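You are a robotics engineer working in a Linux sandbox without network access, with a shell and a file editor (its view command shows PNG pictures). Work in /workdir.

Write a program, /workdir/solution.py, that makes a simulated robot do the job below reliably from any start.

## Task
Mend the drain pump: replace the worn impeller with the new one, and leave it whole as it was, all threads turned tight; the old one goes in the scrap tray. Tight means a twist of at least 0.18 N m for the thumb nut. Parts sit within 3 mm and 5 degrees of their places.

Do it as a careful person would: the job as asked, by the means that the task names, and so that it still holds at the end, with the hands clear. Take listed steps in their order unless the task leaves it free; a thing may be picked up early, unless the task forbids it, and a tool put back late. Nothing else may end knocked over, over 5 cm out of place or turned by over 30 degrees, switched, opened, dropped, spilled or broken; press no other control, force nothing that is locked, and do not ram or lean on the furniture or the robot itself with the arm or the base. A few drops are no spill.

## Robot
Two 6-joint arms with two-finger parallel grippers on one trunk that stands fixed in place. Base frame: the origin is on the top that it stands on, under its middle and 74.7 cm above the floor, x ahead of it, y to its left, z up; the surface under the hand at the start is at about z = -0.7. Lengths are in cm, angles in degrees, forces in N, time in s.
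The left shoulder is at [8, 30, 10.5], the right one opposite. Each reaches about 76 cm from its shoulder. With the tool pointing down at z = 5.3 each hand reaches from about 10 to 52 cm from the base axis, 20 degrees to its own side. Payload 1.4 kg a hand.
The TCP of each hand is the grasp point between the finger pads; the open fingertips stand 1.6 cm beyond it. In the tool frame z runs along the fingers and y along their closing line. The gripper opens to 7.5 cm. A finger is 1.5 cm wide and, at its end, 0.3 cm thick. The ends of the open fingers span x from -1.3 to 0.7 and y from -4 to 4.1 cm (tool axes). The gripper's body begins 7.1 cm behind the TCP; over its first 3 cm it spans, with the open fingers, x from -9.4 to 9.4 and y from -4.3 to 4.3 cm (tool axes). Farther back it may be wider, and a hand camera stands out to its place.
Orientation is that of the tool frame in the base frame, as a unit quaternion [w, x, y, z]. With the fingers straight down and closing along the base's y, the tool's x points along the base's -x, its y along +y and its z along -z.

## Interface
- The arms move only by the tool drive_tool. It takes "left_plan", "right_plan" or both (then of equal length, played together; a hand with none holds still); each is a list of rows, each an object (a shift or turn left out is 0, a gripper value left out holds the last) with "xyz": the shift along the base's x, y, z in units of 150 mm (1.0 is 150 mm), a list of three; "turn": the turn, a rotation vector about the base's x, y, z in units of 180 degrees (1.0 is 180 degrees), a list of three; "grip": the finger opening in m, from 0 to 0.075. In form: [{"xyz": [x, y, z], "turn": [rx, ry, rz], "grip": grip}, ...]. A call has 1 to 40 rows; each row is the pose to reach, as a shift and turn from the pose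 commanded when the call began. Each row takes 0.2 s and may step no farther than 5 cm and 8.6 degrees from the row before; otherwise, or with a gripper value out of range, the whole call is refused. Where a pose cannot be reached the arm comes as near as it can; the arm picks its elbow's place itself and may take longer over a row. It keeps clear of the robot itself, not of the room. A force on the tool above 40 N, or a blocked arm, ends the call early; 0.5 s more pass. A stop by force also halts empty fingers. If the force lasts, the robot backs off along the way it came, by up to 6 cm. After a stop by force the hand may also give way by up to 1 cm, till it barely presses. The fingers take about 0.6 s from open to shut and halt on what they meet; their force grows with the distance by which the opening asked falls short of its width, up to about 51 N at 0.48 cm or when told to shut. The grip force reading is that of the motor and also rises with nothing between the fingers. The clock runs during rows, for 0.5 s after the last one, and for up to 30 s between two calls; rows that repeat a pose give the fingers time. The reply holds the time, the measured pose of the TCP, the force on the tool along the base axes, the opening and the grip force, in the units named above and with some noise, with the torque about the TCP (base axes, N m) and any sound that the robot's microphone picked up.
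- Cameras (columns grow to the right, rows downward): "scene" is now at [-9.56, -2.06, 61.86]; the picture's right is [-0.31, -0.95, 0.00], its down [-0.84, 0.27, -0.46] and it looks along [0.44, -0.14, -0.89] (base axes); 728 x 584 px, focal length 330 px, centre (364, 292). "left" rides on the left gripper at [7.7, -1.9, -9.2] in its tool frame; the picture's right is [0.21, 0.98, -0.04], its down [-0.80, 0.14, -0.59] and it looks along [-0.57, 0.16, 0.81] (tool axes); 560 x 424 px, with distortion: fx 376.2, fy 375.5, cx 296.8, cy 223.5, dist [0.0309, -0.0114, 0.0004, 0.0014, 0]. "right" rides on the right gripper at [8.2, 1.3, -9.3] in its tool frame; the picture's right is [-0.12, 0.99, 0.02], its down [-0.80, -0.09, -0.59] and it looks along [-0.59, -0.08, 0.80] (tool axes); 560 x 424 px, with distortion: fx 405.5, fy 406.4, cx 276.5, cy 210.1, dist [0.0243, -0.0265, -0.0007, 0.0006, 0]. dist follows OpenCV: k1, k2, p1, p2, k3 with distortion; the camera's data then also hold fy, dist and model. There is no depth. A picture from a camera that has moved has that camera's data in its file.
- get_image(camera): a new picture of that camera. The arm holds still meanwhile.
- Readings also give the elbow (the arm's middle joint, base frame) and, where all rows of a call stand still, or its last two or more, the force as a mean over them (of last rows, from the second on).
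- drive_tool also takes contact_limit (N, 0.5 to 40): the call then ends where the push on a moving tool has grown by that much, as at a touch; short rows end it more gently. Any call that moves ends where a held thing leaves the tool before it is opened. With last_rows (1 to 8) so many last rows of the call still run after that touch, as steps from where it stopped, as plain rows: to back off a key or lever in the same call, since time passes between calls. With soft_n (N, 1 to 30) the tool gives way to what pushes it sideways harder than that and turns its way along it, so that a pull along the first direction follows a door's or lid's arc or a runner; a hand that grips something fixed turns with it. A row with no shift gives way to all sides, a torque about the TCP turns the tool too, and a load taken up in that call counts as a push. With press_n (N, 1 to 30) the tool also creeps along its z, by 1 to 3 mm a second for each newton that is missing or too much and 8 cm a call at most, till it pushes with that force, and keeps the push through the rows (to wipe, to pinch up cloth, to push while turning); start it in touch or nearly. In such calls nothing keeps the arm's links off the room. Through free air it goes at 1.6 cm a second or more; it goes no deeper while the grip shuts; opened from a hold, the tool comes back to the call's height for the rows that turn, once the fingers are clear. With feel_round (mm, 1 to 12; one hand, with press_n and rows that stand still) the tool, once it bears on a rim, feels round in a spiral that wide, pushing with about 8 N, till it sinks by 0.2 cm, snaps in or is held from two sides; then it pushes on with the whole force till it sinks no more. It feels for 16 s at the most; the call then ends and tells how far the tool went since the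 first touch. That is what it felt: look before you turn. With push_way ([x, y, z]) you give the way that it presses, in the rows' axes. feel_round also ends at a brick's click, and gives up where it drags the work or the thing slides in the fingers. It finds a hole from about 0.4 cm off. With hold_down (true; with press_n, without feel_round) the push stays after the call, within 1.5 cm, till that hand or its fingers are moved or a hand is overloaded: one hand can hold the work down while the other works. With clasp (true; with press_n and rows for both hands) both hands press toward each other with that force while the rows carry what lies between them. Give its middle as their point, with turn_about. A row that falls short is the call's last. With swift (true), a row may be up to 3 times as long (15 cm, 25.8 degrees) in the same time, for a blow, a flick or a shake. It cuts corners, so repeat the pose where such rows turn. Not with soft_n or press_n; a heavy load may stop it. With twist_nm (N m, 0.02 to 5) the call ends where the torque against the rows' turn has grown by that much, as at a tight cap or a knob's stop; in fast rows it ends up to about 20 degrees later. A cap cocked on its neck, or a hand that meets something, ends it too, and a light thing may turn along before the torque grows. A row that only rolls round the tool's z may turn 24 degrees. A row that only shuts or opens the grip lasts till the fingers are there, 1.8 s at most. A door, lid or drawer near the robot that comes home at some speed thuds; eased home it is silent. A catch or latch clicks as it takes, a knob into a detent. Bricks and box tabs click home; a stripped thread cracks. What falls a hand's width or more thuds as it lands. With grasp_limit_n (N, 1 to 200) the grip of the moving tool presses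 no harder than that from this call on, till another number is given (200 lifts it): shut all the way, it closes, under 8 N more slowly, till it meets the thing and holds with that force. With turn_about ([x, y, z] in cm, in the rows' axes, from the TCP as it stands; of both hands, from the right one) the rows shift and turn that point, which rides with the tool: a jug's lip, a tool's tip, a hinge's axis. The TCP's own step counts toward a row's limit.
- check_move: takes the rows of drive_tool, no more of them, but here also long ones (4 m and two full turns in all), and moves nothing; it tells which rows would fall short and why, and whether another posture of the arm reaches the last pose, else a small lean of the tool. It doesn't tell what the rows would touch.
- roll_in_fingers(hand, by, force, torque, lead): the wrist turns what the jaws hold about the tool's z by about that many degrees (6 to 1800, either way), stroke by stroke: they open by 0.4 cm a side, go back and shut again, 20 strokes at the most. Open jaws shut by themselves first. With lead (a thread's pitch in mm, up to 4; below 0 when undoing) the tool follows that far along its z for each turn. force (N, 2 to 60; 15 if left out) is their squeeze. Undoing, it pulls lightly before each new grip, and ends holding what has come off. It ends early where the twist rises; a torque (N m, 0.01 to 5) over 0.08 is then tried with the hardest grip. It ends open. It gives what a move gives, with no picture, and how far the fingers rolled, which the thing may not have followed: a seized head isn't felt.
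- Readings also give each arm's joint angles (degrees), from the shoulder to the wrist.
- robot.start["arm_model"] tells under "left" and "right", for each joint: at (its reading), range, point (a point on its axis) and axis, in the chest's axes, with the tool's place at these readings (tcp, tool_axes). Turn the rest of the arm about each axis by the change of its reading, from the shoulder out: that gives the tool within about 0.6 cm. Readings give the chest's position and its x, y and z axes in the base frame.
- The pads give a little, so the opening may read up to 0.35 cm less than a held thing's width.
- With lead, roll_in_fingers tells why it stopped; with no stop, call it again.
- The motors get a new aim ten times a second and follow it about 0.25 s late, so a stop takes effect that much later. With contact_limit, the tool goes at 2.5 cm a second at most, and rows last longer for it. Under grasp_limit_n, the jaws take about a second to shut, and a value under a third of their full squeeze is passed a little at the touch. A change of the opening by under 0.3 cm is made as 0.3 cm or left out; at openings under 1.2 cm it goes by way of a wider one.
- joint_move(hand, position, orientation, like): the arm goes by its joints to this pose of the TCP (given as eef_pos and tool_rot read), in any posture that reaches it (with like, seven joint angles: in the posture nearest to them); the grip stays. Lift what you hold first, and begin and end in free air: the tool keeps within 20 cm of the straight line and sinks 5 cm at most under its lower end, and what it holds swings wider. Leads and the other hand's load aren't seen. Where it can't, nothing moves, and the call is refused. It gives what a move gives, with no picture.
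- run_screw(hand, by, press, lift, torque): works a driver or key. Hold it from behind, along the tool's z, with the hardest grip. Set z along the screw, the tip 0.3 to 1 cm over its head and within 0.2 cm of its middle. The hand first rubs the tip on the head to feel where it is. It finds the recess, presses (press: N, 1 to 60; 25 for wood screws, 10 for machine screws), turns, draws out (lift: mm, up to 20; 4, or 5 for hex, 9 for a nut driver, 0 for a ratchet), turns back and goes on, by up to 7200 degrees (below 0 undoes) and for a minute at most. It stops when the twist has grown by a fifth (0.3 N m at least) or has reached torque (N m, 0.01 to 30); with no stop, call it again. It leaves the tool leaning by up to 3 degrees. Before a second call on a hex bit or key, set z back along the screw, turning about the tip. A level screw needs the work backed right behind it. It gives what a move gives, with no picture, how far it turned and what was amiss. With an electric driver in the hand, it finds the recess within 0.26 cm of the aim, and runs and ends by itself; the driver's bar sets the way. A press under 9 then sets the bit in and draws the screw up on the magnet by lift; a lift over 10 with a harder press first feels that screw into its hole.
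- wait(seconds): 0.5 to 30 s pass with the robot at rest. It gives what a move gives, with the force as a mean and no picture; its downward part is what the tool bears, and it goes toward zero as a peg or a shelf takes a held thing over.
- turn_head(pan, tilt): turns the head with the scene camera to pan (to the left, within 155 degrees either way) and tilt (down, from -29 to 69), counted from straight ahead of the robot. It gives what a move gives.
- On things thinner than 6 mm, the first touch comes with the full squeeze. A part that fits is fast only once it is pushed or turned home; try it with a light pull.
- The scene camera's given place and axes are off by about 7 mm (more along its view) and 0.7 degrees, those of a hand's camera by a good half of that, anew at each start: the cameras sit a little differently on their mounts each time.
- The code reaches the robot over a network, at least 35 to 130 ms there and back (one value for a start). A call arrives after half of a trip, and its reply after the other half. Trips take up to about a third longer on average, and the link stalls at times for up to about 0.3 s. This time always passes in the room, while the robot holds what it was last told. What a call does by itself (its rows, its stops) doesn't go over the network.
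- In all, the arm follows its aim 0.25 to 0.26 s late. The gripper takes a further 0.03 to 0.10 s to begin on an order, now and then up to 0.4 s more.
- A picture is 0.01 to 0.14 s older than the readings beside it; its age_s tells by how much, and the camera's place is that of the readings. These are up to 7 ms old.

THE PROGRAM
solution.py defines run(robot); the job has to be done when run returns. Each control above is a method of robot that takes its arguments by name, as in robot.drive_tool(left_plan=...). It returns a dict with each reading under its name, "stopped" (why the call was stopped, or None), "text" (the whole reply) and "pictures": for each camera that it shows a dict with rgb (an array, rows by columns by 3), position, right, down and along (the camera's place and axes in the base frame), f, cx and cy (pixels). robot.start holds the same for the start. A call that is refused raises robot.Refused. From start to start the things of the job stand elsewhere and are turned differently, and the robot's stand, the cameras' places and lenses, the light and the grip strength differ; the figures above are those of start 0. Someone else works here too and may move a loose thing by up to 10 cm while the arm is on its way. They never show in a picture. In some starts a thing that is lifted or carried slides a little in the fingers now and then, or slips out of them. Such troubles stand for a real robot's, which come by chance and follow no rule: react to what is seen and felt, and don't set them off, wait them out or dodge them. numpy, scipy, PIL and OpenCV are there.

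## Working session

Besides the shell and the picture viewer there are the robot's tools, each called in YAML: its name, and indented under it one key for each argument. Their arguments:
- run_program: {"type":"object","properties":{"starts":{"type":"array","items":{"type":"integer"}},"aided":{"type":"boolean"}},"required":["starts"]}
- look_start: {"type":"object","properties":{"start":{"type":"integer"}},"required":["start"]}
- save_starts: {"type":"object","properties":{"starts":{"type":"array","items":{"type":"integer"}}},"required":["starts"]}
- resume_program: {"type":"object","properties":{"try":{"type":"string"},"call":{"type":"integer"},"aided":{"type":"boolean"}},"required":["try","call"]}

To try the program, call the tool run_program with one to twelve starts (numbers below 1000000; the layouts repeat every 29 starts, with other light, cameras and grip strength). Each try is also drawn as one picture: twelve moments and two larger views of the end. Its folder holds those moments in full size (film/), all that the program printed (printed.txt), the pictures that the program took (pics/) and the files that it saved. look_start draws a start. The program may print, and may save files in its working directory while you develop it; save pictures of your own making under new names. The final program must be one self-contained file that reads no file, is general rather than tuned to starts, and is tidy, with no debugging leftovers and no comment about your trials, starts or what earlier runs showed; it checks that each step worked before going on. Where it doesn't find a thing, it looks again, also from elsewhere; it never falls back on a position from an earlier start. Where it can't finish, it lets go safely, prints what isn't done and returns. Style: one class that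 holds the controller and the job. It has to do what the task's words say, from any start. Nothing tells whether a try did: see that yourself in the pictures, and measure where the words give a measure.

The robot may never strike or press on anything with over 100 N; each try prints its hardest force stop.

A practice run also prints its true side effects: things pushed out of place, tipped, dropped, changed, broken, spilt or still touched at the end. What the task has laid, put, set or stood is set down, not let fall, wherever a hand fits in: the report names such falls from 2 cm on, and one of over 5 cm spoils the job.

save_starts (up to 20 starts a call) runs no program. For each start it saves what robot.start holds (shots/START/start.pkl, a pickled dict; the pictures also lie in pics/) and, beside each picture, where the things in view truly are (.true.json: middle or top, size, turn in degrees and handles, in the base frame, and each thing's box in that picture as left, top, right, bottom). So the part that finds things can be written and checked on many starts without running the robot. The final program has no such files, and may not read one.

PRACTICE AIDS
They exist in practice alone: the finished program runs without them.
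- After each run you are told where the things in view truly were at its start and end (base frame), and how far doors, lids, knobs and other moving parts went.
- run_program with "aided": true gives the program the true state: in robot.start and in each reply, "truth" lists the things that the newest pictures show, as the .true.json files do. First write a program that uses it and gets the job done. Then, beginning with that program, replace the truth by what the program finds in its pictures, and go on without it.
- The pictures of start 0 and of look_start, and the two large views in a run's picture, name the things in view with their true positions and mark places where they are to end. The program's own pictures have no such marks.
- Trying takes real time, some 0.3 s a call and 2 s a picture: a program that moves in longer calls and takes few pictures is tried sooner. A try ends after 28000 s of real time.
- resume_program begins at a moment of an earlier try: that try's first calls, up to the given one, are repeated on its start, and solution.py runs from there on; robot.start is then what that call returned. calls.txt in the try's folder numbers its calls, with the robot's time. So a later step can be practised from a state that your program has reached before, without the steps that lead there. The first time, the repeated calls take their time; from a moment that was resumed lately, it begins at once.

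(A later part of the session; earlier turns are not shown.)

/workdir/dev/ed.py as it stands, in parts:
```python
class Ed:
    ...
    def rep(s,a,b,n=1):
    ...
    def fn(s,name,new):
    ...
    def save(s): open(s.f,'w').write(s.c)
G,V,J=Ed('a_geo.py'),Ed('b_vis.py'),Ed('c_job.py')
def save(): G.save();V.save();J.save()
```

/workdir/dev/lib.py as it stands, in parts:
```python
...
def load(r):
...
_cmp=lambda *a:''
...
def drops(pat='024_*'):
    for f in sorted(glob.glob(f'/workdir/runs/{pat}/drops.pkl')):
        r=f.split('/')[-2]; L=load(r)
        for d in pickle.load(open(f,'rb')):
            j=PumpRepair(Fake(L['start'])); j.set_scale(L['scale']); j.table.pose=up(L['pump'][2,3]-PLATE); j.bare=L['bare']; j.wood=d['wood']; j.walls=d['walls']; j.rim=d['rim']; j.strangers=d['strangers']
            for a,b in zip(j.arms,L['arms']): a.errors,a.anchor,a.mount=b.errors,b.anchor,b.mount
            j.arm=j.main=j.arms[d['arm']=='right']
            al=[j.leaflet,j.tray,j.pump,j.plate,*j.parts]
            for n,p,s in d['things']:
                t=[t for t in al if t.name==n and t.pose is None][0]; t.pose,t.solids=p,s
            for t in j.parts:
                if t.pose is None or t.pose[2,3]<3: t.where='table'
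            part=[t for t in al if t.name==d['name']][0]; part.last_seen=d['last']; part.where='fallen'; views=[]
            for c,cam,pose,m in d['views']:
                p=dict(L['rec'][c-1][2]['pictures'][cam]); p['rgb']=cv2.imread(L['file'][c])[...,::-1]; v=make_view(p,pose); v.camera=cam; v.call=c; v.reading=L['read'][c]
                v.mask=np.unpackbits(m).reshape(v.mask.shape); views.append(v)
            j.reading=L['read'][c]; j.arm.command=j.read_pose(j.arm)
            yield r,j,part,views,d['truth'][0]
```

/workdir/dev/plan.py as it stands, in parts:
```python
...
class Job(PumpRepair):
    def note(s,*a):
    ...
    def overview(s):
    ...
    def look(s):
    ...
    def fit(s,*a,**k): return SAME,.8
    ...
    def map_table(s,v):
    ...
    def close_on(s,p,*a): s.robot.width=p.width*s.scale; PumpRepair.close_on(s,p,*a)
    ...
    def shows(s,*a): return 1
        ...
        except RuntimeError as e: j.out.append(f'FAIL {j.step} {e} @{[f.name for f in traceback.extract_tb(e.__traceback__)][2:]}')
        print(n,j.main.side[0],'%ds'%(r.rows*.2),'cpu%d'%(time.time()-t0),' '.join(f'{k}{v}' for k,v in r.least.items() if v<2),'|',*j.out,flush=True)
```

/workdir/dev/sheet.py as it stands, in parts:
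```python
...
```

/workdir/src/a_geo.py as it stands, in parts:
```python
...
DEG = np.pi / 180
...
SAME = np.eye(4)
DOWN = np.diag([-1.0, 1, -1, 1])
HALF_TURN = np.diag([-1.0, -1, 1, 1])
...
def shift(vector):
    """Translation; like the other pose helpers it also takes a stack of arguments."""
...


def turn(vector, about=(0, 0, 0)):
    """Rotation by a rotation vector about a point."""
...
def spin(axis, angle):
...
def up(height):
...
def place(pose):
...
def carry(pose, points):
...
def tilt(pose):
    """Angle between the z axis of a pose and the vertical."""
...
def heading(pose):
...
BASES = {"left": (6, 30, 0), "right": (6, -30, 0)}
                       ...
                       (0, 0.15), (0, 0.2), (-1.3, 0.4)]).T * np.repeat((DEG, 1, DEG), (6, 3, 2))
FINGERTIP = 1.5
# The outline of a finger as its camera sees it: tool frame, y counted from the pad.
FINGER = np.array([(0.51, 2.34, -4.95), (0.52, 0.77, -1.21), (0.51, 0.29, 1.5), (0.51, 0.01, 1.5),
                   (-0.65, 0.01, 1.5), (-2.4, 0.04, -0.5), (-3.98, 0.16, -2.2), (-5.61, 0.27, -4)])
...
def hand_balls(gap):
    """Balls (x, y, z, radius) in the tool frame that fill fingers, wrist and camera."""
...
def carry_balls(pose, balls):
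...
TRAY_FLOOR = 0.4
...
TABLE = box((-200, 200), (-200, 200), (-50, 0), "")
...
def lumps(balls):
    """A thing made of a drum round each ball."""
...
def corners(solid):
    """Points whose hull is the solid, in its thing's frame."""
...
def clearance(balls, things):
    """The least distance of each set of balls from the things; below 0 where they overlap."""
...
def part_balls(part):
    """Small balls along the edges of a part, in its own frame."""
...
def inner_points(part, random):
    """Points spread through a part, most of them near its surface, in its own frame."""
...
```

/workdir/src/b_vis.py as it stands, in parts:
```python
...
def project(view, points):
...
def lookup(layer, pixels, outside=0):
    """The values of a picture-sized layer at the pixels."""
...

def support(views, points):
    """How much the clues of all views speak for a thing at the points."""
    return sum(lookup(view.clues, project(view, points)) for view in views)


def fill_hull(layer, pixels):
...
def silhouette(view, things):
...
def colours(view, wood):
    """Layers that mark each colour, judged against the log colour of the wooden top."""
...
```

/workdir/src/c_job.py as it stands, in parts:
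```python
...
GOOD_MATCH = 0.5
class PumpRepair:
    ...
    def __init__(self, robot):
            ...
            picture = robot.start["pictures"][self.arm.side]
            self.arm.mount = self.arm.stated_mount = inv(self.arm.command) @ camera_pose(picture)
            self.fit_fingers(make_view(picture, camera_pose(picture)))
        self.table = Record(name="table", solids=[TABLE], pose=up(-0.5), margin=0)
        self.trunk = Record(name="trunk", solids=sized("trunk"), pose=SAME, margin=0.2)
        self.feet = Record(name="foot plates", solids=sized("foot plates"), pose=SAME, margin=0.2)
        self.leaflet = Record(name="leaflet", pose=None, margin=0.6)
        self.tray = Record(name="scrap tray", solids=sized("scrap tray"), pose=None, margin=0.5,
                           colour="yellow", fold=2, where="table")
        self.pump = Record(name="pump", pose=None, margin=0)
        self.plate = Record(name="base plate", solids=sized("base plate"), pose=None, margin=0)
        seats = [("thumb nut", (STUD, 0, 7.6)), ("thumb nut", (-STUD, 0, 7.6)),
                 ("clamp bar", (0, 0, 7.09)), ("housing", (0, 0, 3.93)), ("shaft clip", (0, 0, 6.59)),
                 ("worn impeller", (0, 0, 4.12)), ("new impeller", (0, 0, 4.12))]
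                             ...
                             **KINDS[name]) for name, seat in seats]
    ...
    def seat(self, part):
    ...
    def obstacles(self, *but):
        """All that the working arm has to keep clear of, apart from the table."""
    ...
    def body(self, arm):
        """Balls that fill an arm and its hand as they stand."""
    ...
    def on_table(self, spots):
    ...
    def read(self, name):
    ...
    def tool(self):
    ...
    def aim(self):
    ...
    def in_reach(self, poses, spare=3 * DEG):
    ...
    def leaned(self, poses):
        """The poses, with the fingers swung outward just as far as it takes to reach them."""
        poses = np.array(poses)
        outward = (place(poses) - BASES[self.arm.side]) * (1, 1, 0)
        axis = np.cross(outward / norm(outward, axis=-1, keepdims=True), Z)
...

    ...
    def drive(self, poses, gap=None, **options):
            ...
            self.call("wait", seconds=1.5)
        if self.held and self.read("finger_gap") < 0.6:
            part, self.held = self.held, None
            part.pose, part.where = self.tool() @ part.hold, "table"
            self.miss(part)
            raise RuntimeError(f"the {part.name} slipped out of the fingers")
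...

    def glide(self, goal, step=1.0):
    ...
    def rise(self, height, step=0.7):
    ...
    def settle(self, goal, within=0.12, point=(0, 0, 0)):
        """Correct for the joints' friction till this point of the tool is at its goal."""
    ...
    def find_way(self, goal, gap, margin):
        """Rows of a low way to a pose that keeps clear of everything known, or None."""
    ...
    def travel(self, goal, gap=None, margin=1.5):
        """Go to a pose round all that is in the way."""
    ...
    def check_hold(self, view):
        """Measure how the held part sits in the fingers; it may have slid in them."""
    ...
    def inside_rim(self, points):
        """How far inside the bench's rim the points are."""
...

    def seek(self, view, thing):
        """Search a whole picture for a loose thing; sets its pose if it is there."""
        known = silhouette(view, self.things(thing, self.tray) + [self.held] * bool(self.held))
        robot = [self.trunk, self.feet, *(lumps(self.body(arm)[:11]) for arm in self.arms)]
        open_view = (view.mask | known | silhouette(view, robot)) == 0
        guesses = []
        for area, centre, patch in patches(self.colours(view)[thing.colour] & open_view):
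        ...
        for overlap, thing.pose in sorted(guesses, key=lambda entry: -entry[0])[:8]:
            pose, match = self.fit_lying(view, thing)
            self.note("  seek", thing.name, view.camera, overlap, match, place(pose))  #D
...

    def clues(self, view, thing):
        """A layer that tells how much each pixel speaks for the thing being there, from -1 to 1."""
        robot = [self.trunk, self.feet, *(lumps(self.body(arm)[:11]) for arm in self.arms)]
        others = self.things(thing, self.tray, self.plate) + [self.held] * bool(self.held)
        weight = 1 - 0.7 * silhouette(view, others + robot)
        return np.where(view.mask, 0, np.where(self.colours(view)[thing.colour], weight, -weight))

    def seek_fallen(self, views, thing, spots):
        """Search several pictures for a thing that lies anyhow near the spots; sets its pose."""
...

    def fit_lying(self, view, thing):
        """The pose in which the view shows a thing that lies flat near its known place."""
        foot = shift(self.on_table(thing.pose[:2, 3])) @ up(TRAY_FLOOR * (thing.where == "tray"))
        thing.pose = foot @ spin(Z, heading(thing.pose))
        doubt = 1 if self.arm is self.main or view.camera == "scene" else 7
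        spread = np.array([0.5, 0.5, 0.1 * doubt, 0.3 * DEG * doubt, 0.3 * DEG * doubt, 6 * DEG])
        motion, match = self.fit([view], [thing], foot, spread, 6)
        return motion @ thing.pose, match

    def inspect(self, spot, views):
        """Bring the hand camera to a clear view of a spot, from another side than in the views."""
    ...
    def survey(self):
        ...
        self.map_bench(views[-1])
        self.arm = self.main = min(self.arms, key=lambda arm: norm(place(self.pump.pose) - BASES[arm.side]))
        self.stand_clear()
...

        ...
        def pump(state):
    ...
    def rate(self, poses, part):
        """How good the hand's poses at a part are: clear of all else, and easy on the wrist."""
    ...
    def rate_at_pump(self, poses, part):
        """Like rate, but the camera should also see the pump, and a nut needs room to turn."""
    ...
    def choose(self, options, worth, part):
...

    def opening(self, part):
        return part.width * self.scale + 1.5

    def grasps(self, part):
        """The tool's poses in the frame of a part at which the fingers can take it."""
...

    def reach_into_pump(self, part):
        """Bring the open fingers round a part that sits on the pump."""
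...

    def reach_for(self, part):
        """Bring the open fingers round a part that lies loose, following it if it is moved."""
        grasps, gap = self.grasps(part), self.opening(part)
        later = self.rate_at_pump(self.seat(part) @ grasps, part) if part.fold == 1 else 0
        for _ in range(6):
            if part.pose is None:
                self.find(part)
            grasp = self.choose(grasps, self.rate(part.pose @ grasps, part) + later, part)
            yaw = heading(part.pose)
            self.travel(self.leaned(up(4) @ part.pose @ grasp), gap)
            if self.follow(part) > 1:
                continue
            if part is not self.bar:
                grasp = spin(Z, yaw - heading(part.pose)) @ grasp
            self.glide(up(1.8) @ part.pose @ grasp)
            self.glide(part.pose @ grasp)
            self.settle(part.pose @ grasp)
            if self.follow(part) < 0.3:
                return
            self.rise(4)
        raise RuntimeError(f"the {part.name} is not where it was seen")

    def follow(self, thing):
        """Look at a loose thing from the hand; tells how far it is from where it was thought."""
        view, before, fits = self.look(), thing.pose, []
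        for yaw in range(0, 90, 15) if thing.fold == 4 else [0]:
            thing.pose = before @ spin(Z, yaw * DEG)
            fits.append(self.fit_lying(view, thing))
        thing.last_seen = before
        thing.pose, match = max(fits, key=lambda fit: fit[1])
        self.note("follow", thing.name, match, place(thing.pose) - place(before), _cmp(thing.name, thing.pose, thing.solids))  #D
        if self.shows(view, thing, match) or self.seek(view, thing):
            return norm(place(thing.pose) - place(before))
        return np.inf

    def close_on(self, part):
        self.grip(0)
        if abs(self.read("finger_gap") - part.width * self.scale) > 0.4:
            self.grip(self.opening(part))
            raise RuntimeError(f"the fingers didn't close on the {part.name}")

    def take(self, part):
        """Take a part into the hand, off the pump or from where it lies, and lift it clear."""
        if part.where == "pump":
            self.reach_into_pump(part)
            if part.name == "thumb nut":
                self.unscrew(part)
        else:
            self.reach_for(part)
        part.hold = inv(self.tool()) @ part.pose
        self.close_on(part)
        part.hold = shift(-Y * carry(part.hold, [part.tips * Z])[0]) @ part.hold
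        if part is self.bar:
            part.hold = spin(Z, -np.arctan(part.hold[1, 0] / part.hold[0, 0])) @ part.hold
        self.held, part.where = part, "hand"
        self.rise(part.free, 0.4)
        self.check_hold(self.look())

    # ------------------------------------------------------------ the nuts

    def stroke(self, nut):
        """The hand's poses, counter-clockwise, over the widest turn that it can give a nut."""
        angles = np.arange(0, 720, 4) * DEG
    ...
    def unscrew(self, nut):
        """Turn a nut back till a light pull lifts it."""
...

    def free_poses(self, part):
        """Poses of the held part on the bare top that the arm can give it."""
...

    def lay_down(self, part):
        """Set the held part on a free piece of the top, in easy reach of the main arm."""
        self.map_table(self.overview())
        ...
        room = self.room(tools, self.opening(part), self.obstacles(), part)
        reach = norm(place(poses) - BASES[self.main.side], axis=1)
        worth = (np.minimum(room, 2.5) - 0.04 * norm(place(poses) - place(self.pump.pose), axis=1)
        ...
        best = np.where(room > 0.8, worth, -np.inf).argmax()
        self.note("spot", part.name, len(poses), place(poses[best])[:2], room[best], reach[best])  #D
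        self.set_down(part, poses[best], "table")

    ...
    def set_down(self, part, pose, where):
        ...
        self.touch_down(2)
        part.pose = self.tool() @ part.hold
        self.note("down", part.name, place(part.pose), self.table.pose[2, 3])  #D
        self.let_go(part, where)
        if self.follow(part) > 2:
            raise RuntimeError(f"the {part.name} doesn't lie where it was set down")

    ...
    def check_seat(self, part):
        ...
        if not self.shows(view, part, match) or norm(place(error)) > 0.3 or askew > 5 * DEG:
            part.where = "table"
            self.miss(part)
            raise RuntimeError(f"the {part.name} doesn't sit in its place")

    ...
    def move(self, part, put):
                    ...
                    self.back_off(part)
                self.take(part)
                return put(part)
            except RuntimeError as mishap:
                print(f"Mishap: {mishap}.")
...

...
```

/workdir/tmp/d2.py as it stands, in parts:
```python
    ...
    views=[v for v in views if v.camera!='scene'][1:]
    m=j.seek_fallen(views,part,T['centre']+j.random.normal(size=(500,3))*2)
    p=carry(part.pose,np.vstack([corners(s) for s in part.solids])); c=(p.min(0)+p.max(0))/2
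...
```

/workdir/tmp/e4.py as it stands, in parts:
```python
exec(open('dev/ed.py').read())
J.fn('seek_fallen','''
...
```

```bash
cd /workdir; cat > tmp/e5.py <<'E'
exec(open('dev/ed.py').read())
V.fn('support','''
def support(views, points):
    """How much the clues of each view speak for a thing at the points."""
    return np.array([lookup(view.clues, project(view, points)) for view in views])
''')
J.fn('clues','''
    def clues(self, view, thing):
        """A layer that tells how much each pixel speaks for a lost thing, from -1 to 1."""
        twins = [other for other in self.things() if other.name == thing.name]
        tint = self.colours(view)[thing.colour] > silhouette(view, twins)
        weight = (1 - 0.7 * self.taken(view, thing, self.plate)) * (view.mask == 0)
        return cv2.GaussianBlur(np.where(tint, weight, -weight), (0, 0), 1.5)
''')
J.rep('''    def seek(self, view, thing):
        """Search a whole picture for a loose thing; sets its pose if it is there."""
        known = silhouette(view, self.things(thing, self.tray) + [self.held] * bool(self.held))
        robot = [self.trunk, self.feet, *(lumps(self.body(arm)[:11]) for arm in self.arms)]
        open_view = (view.mask | known | silhouette(view, robot)) == 0
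''','''    def taken(self, view, *but):
        """The pixels that show the robot or a known thing."""
        robot = [self.trunk, self.feet, *(lumps(self.body(arm)[:11]) for arm in self.arms)]
        return silhouette(view, robot + self.things(self.tray, *but) + [self.held] * bool(self.held))

    def seek(self, view, thing):
        """Search a whole picture for a thing that lies flat; sets its pose if it is there."""
        open_view = (view.mask | self.taken(view, thing)) == 0
''')
J.fn('seek_fallen','''
    def seek_fallen(self, views, thing, spot):
        """Search several pictures for a thing that lies anyhow near a spot; sets its pose if so."""
        points = np.vstack([inner_points(thing, self.random) for _ in range(2)])
        middle, balls = shift(points.mean(0)), part_balls(thing)[::3]
        others = [self.table, self.trunk, *self.things(self.leaflet)]

        def merit(poses):
            afloat = abs(clearance(carry_balls(poses, balls), others))
            return support(views, carry(poses, points)).mean((0, -1)) - 0.3 * np.maximum(afloat - 0.2, 0)

        def shaken(poses, size, count):
            steps = self.random.normal(size=(len(poses), count, 6)) * np.linspace(0, size, count)[:, None]
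            return poses[:, None] @ middle @ shift(steps[..., :3]) @ turn(0.4 * steps[..., 3:]) @ inv(middle)

        steps = self.random.normal(size=(2, 5000, 3))
        poses = shift(spot + 2.5 * steps[0]) @ turn(1.6 * steps[1]) @ inv(middle)
        poses = poses[np.argsort(-merit(poses))[:60]]
        for size in np.geomspace(1.5, 0.2, 20):
            poses = shaken(poses, size, 25)
            poses = poses[range(60), merit(poses).argmax(1)]
        poses, fits = poses[np.argsort(-merit(poses))[:24]], []
        for _ in range(3):
            for thing.pose in poses.reshape(-1, 4, 4):
                motion, match = self.fit(views, [thing], thing.pose @ middle, np.repeat((0.7, 10 * DEG), 3))
                fits.append((match, motion @ thing.pose))
            fits.sort(key=lambda fit: -fit[0])
            poses = shaken(np.array([pose for _, pose in fits[:3]]), 0.5, 4)
        match, pose = fits[0]
        self.note("fallen", thing.name, len(views), match, merit(pose), _cmp(thing.name, pose, thing.solids), tilt(pose) / DEG)  #D
        thing.pose = pose if match > GOOD_MATCH and merit(pose) > 0.1 else None
        return thing.pose is not None
''')
J.fn('fit_lying','''
    def fit_lying(self, view, thing):
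        """The pose in which the view shows a thing that lies flat near its known place."""
        foot = shift(self.on_table(thing.pose[:2, 3])) @ up(TRAY_FLOOR * (thing.where == "tray"))
        thing.pose = foot @ spin(Z, heading(thing.pose))
        spread = np.array([0.5, 0.5, 0.1, 0.3 * DEG, 0.3 * DEG, 6 * DEG])
        motion, match = self.fit([view], [thing], foot, spread, 6)
        return motion @ thing.pose, match
''')
J.fn('find','''
    def search(self, thing):
        """Look for a lost thing wherever it can still be, first where its colour shows."""
        air = carry(self.pump.pose, np.mgrid[-8:9:1.5, -8:9:1.5, 1:13:1.5].reshape(3, -1).T)
        spots = np.vstack([self.on_table(self.cells[::2, ::2].reshape(-1, 2)) + 0.8 * Z, air])
        inside = clearance(np.c_[spots, 0 * spots[:, 0]][:, None], [self.leaflet, self.trunk]) < 0
        spots = spots[(self.inside_rim(spots) > 1) & ~inside]
        around = spots[:, None] + self.random.normal(size=(12, 3)) * thing.width * (0.25, 0.25, 0.05)
        hope = -0.015 * norm((spots - place(thing.last_seen))[:, :2], axis=1)
        views, votes = [], 0
        for _ in range(20):
            head = self.overview()
            views.append(self.look())
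            if thing.where != "fallen" and (self.seek(views[-1], thing) or self.seek(head, thing)):
                return head
            head.clues, views[-1].clues = self.clues(head, thing), self.clues(views[-1], thing)
            clues = support([head, views[-1]], around).mean(-1)
            votes += (np.maximum(clues - 0.3, 0) + 2 * np.minimum(clues + 0.3, 0)).sum(0)
            spot = spots[(hope + np.tanh(votes)).argmax()]
            showing = [view for view in views if not lookup(view.mask, project(view, [spot]), 1)]
            self.note("inspect", thing.name, spot, votes[(hope + np.tanh(votes)).argmax()], len(showing))  #D
            if len(showing) > 3 and self.seek_fallen(showing[-5:], thing, spot):
                return head
            hope -= 0.15 * (norm(spots - spot, axis=1) < 6)
            self.inspect(spot, views)
        raise RuntimeError(f"the {thing.name} is not to be seen")

    def find(self, thing):
        """Find a lost thing and note how it lies."""
        self.map_table(self.search(thing))
        flat = tilt(thing.pose) < 4 * DEG and thing.pose[2, 3] < self.table.pose[2, 3] + 0.35
        thing.where = "table" if flat else "fallen"
        if thing is self.bar and thing.pose[:3, 0] @ thing.last_seen[:3, 0] < 0:
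            thing.pose = thing.pose @ HALF_TURN
        self.note("found", thing.name, thing.where, _cmp(thing.name, thing.pose, thing.solids))  #D
''')
J.rep('colour="yellow", fold=2, where="table")','colour="yellow", width=10, fold=2, where="table")')
J.fn('use','')
J.rep('self.arm = self.main = min(','self.arm = min(')
J.rep('BASES[self.main.side]','BASES[self.arm.side]')
J.rep('''        if self.held and self.read("finger_gap") < 0.6:''','''        if self.held and self.read("finger_gap") < 0.35 * self.held.span:''')
J.rep('''part.pose, part.where = self.tool() @ part.hold, "table"''','''part.pose = self.tool() @ part.hold''')
J.fn('miss','''
    def miss(self, part):
        """Forget the pose of a part that has fallen, but for the search."""
        part.pose, part.last_seen, part.where = None, part.pose, "fallen"
''')
J.rep('''            part.where = "table"
            self.miss(part)''','''            self.miss(part)''')
J.fn('opening','''
    def opening(self, part):
        return part.span + 1.5
''')
J.rep('abs(self.read("finger_gap") - part.width * self.scale)','abs(self.read("finger_gap") - part.span)')
J.rep('''    def reach_into_pump(self''','''    def odd_grasp(self, part):
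        """A grasp from any side, by which the part can be set down as upright as may be."""
        options, worth, draw, count = [], [], self.random.uniform, 2500
        things = [self.table, *self.obstacles(part)]
        for solid, axis in product(part.solids, (1, 2)):
            span = 2 * solid.half[axis]
            if solid.half.min() < 0.2 or span > 5 or (solid.round and axis == 2):
                continue
            if solid.round:
                along_solid, sides = Z, spin(Z, draw(0, 2 * np.pi, count))
            else:
                along_solid, sides = 1 - SAME[axis, :3], spin(X, np.pi * (np.arange(count) + (axis - 1) / 2))
            spots, bite = draw(-1, 1, (count, 3)) * along_solid * (solid.half - 0.5), draw(0, 1, count)
            grasps = (solid.pose @ shift(spots) @ sides @ spin(Y, draw(0, 2 * np.pi, count))
                      @ up(bite - FINGERTIP))
            tools = part.pose @ grasps
            fine = self.room(tools, span + 0.3, [part]) > 0.1
            grasps, tools, bite = grasps[fine], tools[fine], bite[fine]
            room = np.min([self.room(poses, span + 1.5, things)
                           for poses in (tools, tools @ up(-2), tools @ up(-4), up(part.free) @ tools)], 0)
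            options += [(grasp, span) for grasp in grasps]
            worth += list(np.where(room > 0.1, np.minimum(room, 0.6) + np.minimum(bite, 0.6)
                                   - tilt(grasps @ DOWN) - 0.1 * norm(place(grasps), axis=1), -np.inf))
        grasp, part.span = self.choose(options, np.array([*worth, -np.inf]), part)
        self.note("odd", part.name, part.span, place(grasp), tilt(grasp @ DOWN) / DEG, tilt(part.pose @ grasp @ DOWN) / DEG, np.isfinite(worth).sum())  #D
        return grasp

    def reach_into_pump(self''')
J.fn('reach_for','''
    def reach_for(self, part):
        """Bring the open fingers round a loose part, following it if it is moved.

        Tells whether the grasp is a square one, by which the part can be fitted.
        """
        grasps = self.grasps(part)
        later = self.rate_at_pump(self.seat(part) @ grasps, part) if part.fold == 1 else 0
        for _ in range(6):
            if part.pose is None:
                self.find(part)
            part.span = part.width * self.scale
            worth, yaw = self.rate(part.pose @ grasps, part) + later, heading(part.pose)
            square = part.where != "fallen" and np.isfinite(worth.max())
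            grasp = grasps[worth.argmax()] if square else self.odd_grasp(part)
            self.travel(self.leaned(part.pose @ grasp @ up(-4)), self.opening(part))
            if self.follow(part) > 1:
                continue
            if square and part is not self.bar:
                grasp = spin(Z, yaw - heading(part.pose)) @ grasp
            self.glide(part.pose @ grasp @ up(-1.8))
            self.glide(part.pose @ grasp)
            self.settle(part.pose @ grasp)
            if self.follow(part) < 0.3:
                return square
            self.glide(self.leaned(self.aim() @ up(-4)))
        raise RuntimeError(f"the {part.name} is not where it was seen")
''')
J.fn('follow','''
    def follow(self, thing):
        """Look at a loose thing from the hand; tells how far it is from where it was thought."""
        view, before, fits = self.look(), thing.pose, []
        if thing.where == "fallen":
            motion, match = self.fit([view], [thing], before, np.repeat((0.2, 0.5 * DEG), 3), 6)
            fits.append((motion @ before, match + 0.1))
        else:
            for yaw in range(0, 90, 15) if thing.fold == 4 else [0]:
                thing.pose = before @ spin(Z, yaw * DEG)
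                fits.append(self.fit_lying(view, thing))
        thing.last_seen = before
        thing.pose, match = max(fits, key=lambda fit: fit[1])
        self.note("follow", thing.name, match, place(thing.pose) - place(before), _cmp(thing.name, thing.pose, thing.solids))  #D
        if not self.shows(view, thing, match):
            thing.pose = None
            if thing.where == "fallen" or not self.seek(view, thing):
                return np.inf
        return norm(place(thing.pose) - place(before))
''')
J.fn('take','''
    def take(self, part):
        """Take a part off the pump or from where it lies; tells whether the grasp is square."""
        part.span, square = part.width * self.scale, True
        if part.where == "pump":
            self.reach_into_pump(part)
            if part.name == "thumb nut":
                self.unscrew(part)
        else:
            square = self.reach_for(part)
        part.hold = inv(self.tool()) @ part.pose
        self.close_on(part)
        if square:
            part.hold = shift(-Y * carry(part.hold, [part.tips * Z])[0]) @ part.hold
        if square and part is self.bar:
            part.hold = spin(Z, -np.arctan(part.hold[1, 0] / part.hold[0, 0])) @ part.hold
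        self.held, part.where = part, "hand"
        self.rise(part.free, 0.4)
        self.check_hold(self.look())
        return square
''')
J.fn('free_poses','''
    def resting(self, part):
        """The most upright pose on the floor of its frame that the hand can give the held part."""
        grasp, floor = inv(part.hold), Record(solids=[TABLE], pose=SAME, margin=0)
        axis = np.cross(Z, grasp[:3, 2]) + 1e-9
        poses = spin(axis / norm(axis), np.linspace(0, tilt(grasp @ DOWN), 40))
        poses = up(-carry(poses, part_balls(part)[:, :3])[..., 2].min(1)) @ poses
        balls = carry_balls(poses @ grasp, hand_balls(self.opening(part)) * (1, 1, 1, 1.3))
        fine = (clearance(balls, [floor]) > -0.1) & (tilt(poses @ grasp @ DOWN) < 75 * DEG)
        return poses[fine.argmax()]

    def free_poses(self, part):
        """Poses of the held part on the bare top that the arm can give it."""
        space = cv2.distanceTransform(self.bare.astype(np.uint8), cv2.DIST_L2, 3) / 2
        spots = self.on_table(self.cells[::3, ::3][space[::3, ::3] > 2])
        spots = spots[self.inside_rim(spots) > 10]
        poses = (shift(spots)[:, None] @ spin(Z, np.arange(0, 360, 20) * DEG)).reshape(-1, 4, 4)
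        poses = poses @ self.resting(part)
        poses = poses[self.in_reach(up(5) @ poses @ inv(part.hold), 12 * DEG)]
        outline = carry(poses, part_balls(part)[:, :3])[..., :2]
        return poses[lookup(space, 2 * (outline - self.cells[0, 0])[..., ::-1]).min(1) > 0.7]
''')
J.rep('in easy reach of the main arm."""','in easy reach."""')
J.rep('''        self.note("spot", part.name, len(poses), place(poses[best])[:2], room[best], reach[best])  #D''','''        self.note("spot", part.name, len(poses), place(poses[best])[:2], room[best], reach[best], tilt(poses[best]) / DEG, tilt(tools[best] @ DOWN) / DEG)  #D''')
J.rep('''        if self.follow(part) > 2:
            raise RuntimeError(f"the {part.name} doesn't lie where it was set down")''','''        pose = part.pose
        if tilt(pose) > 40 * DEG or self.follow(part) > 2:
            part.pose = pose
            self.miss(part)
            raise RuntimeError(f"the {part.name} doesn't lie as it was set down")''')
J.rep('''                self.take(part)
                return put(part)
''','''                if self.take(part):
                    return put(part)
''')
save()
E
python tmp/e5.py; sed -i 's/j.arm=j.main=/j.arm=/' dev/lib.py; sed -i 's/j.main.side/j.arm.side/' dev/plan.py; cat > tmp/d3.py <<'E'
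exec(open('dev/lib.py').read())
for i,(r,j,part,views,T) in enumerate(drops()):
    t0=time.time(); part.pose=pickle.load(open(f'tmp/fall_{i}.pkl','rb')); out=[]
    j.note=lambda *a:out.extend(np.round(x,1) for x in a[2:]) if a[0] in('odd','spot') else 0
    j.overview=lambda:views[1]; j.set_down=lambda *a:0
    try:
        g=j.odd_grasp(part); out.append(j.find_way(part.pose@g@up(-4),7.5,1.5) is not None); part.hold=inv(g); j.held=part; out.append(int(tilt(j.resting(part))/DEG)); j.lay_down(part)
    except RuntimeError as e: out.append(str(e))
    print(r[9:],part.name[0],int(tilt(part.pose)/DEG),'r%d'%norm(place(part.pose)-BASES[j.arm.side]),'|',*out,'%.0fs'%(time.time()-t0))
E
python tmp/d3.py
```

```text
1 c 0 r10 | there is no room for the hand at the clamp bar 0s
1 h 104 r23 | 2.8 [-0.9 -0.1  3.9] 71.9 37.9 38 True 16 1500 [ 28.5 -52. ] 3.5 31.5 16.6 55.3 1s
10 c 0 r29 | 4.0 [-0.3  0.   1.6] 2.2 2.0 54 True 0 1500 [ 19.5 -13. ] 4.1 21.7 0.0 2.2 1s
10 h 90 r17 | 3.0 [-0.5  0.   4.9] 71.8 19.3 40 True 12 1500 [19.5 -8.5] 3.1 25.4 12.9 58.9 1s
11 c 59 r18 | there is no room for the hand at the clamp bar 0s
11 h 17 r24 | 3.0 [0.  0.  4.8] 0.9 17.2 316 True 0 1500 [27. 32.] 3.0 21.1 0.0 0.9 1s
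13 c 0 r13 | 3.8 [ 0.4 -0.   1.9] 2.6 2.9 48 True 0 370 [12.   9.5] 2.5 40.0 0.0 2.6 1s
13 h 123 r39 | 2.8 [-0.6 -0.7  4. ] 82.5 40.6 14 True 25 1500 [  6. -10.] 2.2 20.0 25.4 57.1 1s
14 c 10 r25 | 4.3 [-0.5  0.   1.4] 7.9 18.0 25 True 1 1093 [25.5 38. ] 2.7 21.1 1.0 6.9 1s
14 h 26 r20 | 3.2 [-0.  -0.2  5.9] 21.4 7.1 121 True 0 1364 [25.5 39.5] 3.1 21.7 0.0 21.4 1s
15 c 0 r29 | 3.8 [-0.2 -0.   1.7] 1.3 1.0 16 True 0 1500 [25.5 38. ] 2.8 21.1 0.0 1.3 1s
15 h 160 r23 | 1.9 [ 1.3 -4.7  0.6] 151.4 13.6 6 True 128 1500 [25.5 30.5] 2.5 20.0 128.1 23.3 1s
17 c 10 r20 | 4.3 [-0.2 -0.   0.9] 0.1 10.4 172 True 0 1315 [28.5  0.5] 3.6 37.9 0.0 0.1 1s
2 c 28 r34 | there is no room for the hand at the clamp bar 0s
2 h 123 r41 | 3.2 [-0.5 -0.   4. ] 88.3 35.1 14 True 31 1343 [ 13.5 -56.5] 2.6 27.6 31.7 56.6 1s
4 c 179 r32 | 4.0 [-4.1 -0.  -0.6] 138.7 41.2 67 True 99 1500 [  7.5 -10. ] 1.9 21.0 99.6 39.1 1s
4 h 30 r24 | 2.9 [0. 0. 6.] 0.5 29.6 35 True 0 561 [ 13.5 -50.5] 4.0 21.8 0.0 0.5 1s
5 c 179 r20 | 3.9 [-4.  -0.  -0.6] 138.7 41.1 72 True 99 1500 [ 24.  -50.5] 2.9 27.9 99.6 39.1 1s
5 h 101 r11 | 2.8 [-0.5  0.   4.7] 71.8 30.5 62 True 14 1500 [ 25.5 -50.5] 2.6 28.3 14.7 57.0 1s
7 c 29 r25 | there is no room for the hand at the clamp bar 0s
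7 h 122 r21 | 1.9 [ 2.3 -3.7  1.1] 111.1 17.5 16 True 48 867 [25.5 39.5] 6.9 21.8 48.4 62.7 0s
9 c 0 r36 | 4.3 [ 0.5 -0.   1.9] 2.6 2.8 17 True 0 1500 [ 28.5 -31. ] 2.6 22.5 0.0 2.6 1s
9 h 76 r23 | 3.2 [-0.4 -0.3  4.1] 79.5 31.2 202 True 22 1500 [ 33.  -35.5] 2.5 27.6 22.4 57.1 1s
```

```bash
cd /workdir && cat > tmp/e6.py <<'E'
exec(open('dev/ed.py').read())
J.fn('odd_grasp','''
    def odd_grasp(self, part):
        """A grasp from any side, by which the part can be set down as upright as may be."""
        options, worth = [(None, 0)], [-np.inf]
        for span, grasps, bites in random_grasps(part, self.random):
            tools, others = part.pose @ grasps, self.obstacles(part)
            fine = self.room(tools, span + 0.3, [part, self.table]) > 0.1
            way = [tools, tools @ up(-2), tools @ up(-4), up(part.free) @ tools]
            rooms = np.min([self.room(poses[fine], span + OPENING, others) for poses in way], axis=0)
            for grasp, bite, room in zip(grasps[fine], bites[fine], rooms):
                if room > -0.2:
                    options.append((grasp, span))
                    worth.append(2 * min(room, 0.5) + min(bite, 0.6) - 0.1 * norm(place(grasp))
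                                 - 0.3 * tilt(grasp @ DOWN) - 2 * tilt(resting(part, grasp, span)))
        grasp, part.span = self.choose(options, np.array(worth), part)
        self.note("odd", part.name, part.span, place(grasp), tilt(grasp @ DOWN) / DEG, tilt(part.pose @ grasp @ DOWN) / DEG, np.isfinite(worth).sum())  #D
        return grasp
''')
J.fn('resting','')
J.rep('self.resting(part)','resting(part, inv(part.hold), part.span)')
J.rep('return part.span + 1.5','return part.span + OPENING')
G.rep('FINGERTIP = 1.5\n','FINGERTIP = 1.5\nOPENING = 1.5\n')
G.c+='''

def random_grasps(part, random, count=4000):
    """For each way to pinch a solid of the part: its width, tool poses, and how deep they bite."""
    for solid, axis in product(part.solids, (1, 2)):
        span = 2 * solid.half[axis]
        if solid.half.min() < 0.2 or span > 5 or (solid.round and axis == 2):
            continue
        bites, sides, leans = random.uniform(size=(3, count))
        if solid.round:
            extent, sides = Z, spin(Z, 2 * np.pi * sides)
        else:
            extent, sides = 1 - SAME[axis, :3], spin(X, np.pi * (sides.round() + (axis - 1) / 2))
        spots = shift(random.uniform(-1, 1, (count, 3)) * extent * (solid.half - 0.5))
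        yield span, solid.pose @ spots @ sides @ spin(Y, 2 * np.pi * leans) @ up(bites - FINGERTIP), bites


def resting(part, grasp, span):
    """The most upright pose on the floor of its frame that a hand can give a part by a grasp."""
    axis = np.cross(Z, grasp[:3, 2]) + 1e-9
    poses = spin(axis / norm(axis), np.linspace(0, tilt(grasp @ DOWN), 40))
    outline = np.vstack([corners(solid) for solid in part.solids])
    poses = up(-carry(poses, outline)[..., 2].min(1)) @ poses
    balls = carry_balls(poses @ grasp, hand_balls(span + OPENING))
    clear = (balls[..., 2] - 1.3 * balls[..., 3]).min(1) > -0.1
    return poses[np.argmax(clear & (tilt(poses @ grasp @ DOWN) < 80 * DEG))]


'''
G.c=G.c.replace('\n\n\n\n\n','\n\n\n').replace('\n\n\n\n','\n\n\n')
save()
E
python tmp/e6.py; sed -i 's/j.resting(part)/resting(part,g,part.span)/' tmp/d3.py; python tmp/d3.py; (timeout 280 python dev/plan.py 1 > tmp/o0 & timeout 280 python dev/plan.py -1 > tmp/o1; wait); cat tmp/o0 tmp/o1 | grep -v "is mended" | sed 's/ \(nut\|bar\|hou\|cli\)([^)]*)//g; s/ S2[0-9][0-9]//g' | uniq | cut -c1-150
```

```text
1 c 0 r10 | there is no room for the hand at the clamp bar 0s
1 h 104 r23 | 2.8 [-0.9 -0.2  4.7] 70.0 41.8 49 True 12 1500 [ 27. -52.] 3.9 30.4 12.6 57.4 1s
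10 c 0 r29 | 4.0 [-0.3  0.   1.6] 2.5 2.7 99 True 0 1500 [ 18.  -11.5] 3.6 22.1 0.0 2.5 1s
10 h 90 r17 | 3.0 [-0.6  0.1  4.6] 75.1 17.7 63 True 17 1500 [21.  -8.5] 3.7 26.2 17.3 57.7 1s
11 c 59 r18 | there is no room for the hand at the clamp bar 0s
11 h 17 r24 | 3.0 [ 0.1 -0.   4.7] 4.1 18.0 503 True 0 1500 [33. 29.] 2.9 27.0 0.0 4.1 1s
13 c 0 r13 | 3.8 [-0.3  0.   1.6] 2.5 2.2 88 True 0 401 [19.5  8. ] 2.5 40.3 0.0 2.5 0s
13 h 123 r39 | 1.9 [ 0.7 -4.9  1.4] 88.8 39.1 37 True 15 954 [ 27.  -50.5] 2.8 29.4 15.9 72.8 0s
14 c 10 r25 | 4.3 [-3.6  0.   1.5] 1.4 8.9 77 True 0 1157 [27. 38.] 2.7 22.5 0.0 1.4 1s
14 h 26 r20 | 3.2 [-0.  -0.4  4.8] 29.4 3.4 243 True 0 1468 [27.  39.5] 2.9 23.1 0.0 29.4 1s
15 c 0 r29 | 3.8 [-0.3  0.   1.6] 2.5 2.0 50 True 0 1500 [25.5 38. ] 2.8 21.1 0.0 2.5 1s
15 h 160 r23 | 1.9 [ 1.5 -4.4  0.8] 147.4 41.7 23 True 83 1500 [27. 38.] 2.9 22.7 83.1 64.2 1s
17 c 10 r20 | 4.3 [0.5 0.  0.7] 3.3 7.1 260 True 0 1212 [28.5  0.5] 3.6 37.9 0.0 3.3 1s
2 c 28 r34 | there is no room for the hand at the clamp bar 0s
2 h 123 r41 | 3.2 [-0.8  0.   5.3] 94.6 29.8 15 True 31 1397 [ 12.  -56.5] 2.8 27.2 31.5 63.1 1s
4 c 179 r32 | 4.0 [-5.   0.  -0.3] 159.8 20.1 129 True 0 there is no free place for the clamp bar 0s
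4 h 30 r24 | 2.9 [-0.1 -0.2  6.3] 13.6 43.6 111 True 0 233 [ 40.5 -37. ] 2.5 35.2 0.0 13.6 1s
5 c 179 r20 | 3.9 [-5.1  0.  -0.6] 157.8 22.0 142 True 0 there is no free place for the clamp bar 0s
5 h 101 r11 | 2.8 [-0.7 -0.   5.1] 68.0 35.9 108 True 8 1500 [ 25.5 -50.5] 2.5 28.3 8.7 59.3 1s
7 c 29 r25 | 3.9 [1.5 0.  1.8] 16.7 33.8 4 True 0 1500 [27.  30.5] 3.2 21.0 0.0 16.7 1s
7 h 122 r21 | 1.9 [ 2.4 -3.5  1.5] 87.0 35.5 24 True 29 1035 [28.5 38. ] 2.8 23.9 29.0 58.0 1s
9 c 0 r36 | 4.3 [1.3 0.  1.5] 9.4 9.7 43 True 0 1500 [ 28.5 -31. ] 2.4 22.5 0.0 9.4 1s
9 h 76 r23 | 3.2 [-0.3 -0.6  5.3] 69.1 8.0 341 True 8 1500 [ 34.5 -35.5] 3.1 29.0 8.9 60.2 1s
0 r 548s cpu18 idle1.9 | [14. 17.]
1 r 554s cpu16  | [20.  1.]
2 r 579s cpu16 leaf1.2 | [9. 5.]
3 l 550s cpu16  | [17. 45.]
4 r 556s cpu15 idle1.7 | [18. 15.]
5 r 541s cpu19  | [ 21. -26.]
6 r 557s cpu18  |
7 l 523s cpu18  | [31. 11.]
8 r 555s cpu18 leaf1.3 | [18. -3.]
9 r 580s cpu20 leaf-0.5 | [20. -2.]
10 r 541s cpu16  | [ 22. -20.]
11 l 538s cpu19  | [41. 25.]
12 r 547s cpu23  | [ 19. -26.]
13 r 535s cpu17  | [ 18. -32.]
14 l 551s cpu17 leaf1.1 | [12. -4.]
0 r 546s cpu17  | [ 31. -37.]
1 r 553s cpu16  | [ 38. -35.]
2 r 566s cpu16 leaf1.2 | [ 16. -44.]
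3 l 549s cpu15  | [20. -2.]
4 r 561s cpu15  | [ 37. -42.]
5 r 538s cpu19  | [ 37. -55.]
6 r 556s cpu17  | [ 39. -32.]
7 l 533s cpu20 idle-1.8 | [ 17. -25.] T90/0.0
8 r 566s cpu17 leaf1.3 trun1.1 | [ 35. -44.]
9 r 574s cpu19 leaf-0.5 | [ 10. -48.]
10 r 547s cpu16  | [ 41. -56.]
11 l 530s cpu19  | [27. -5.]
12 r 544s cpu23  | [ 43. -39.]
13 r 536s cpu18  | [ 39. -31.]
14 l 555s cpu16 leaf1.1 idle1.6 | [ 27. -21.]
```

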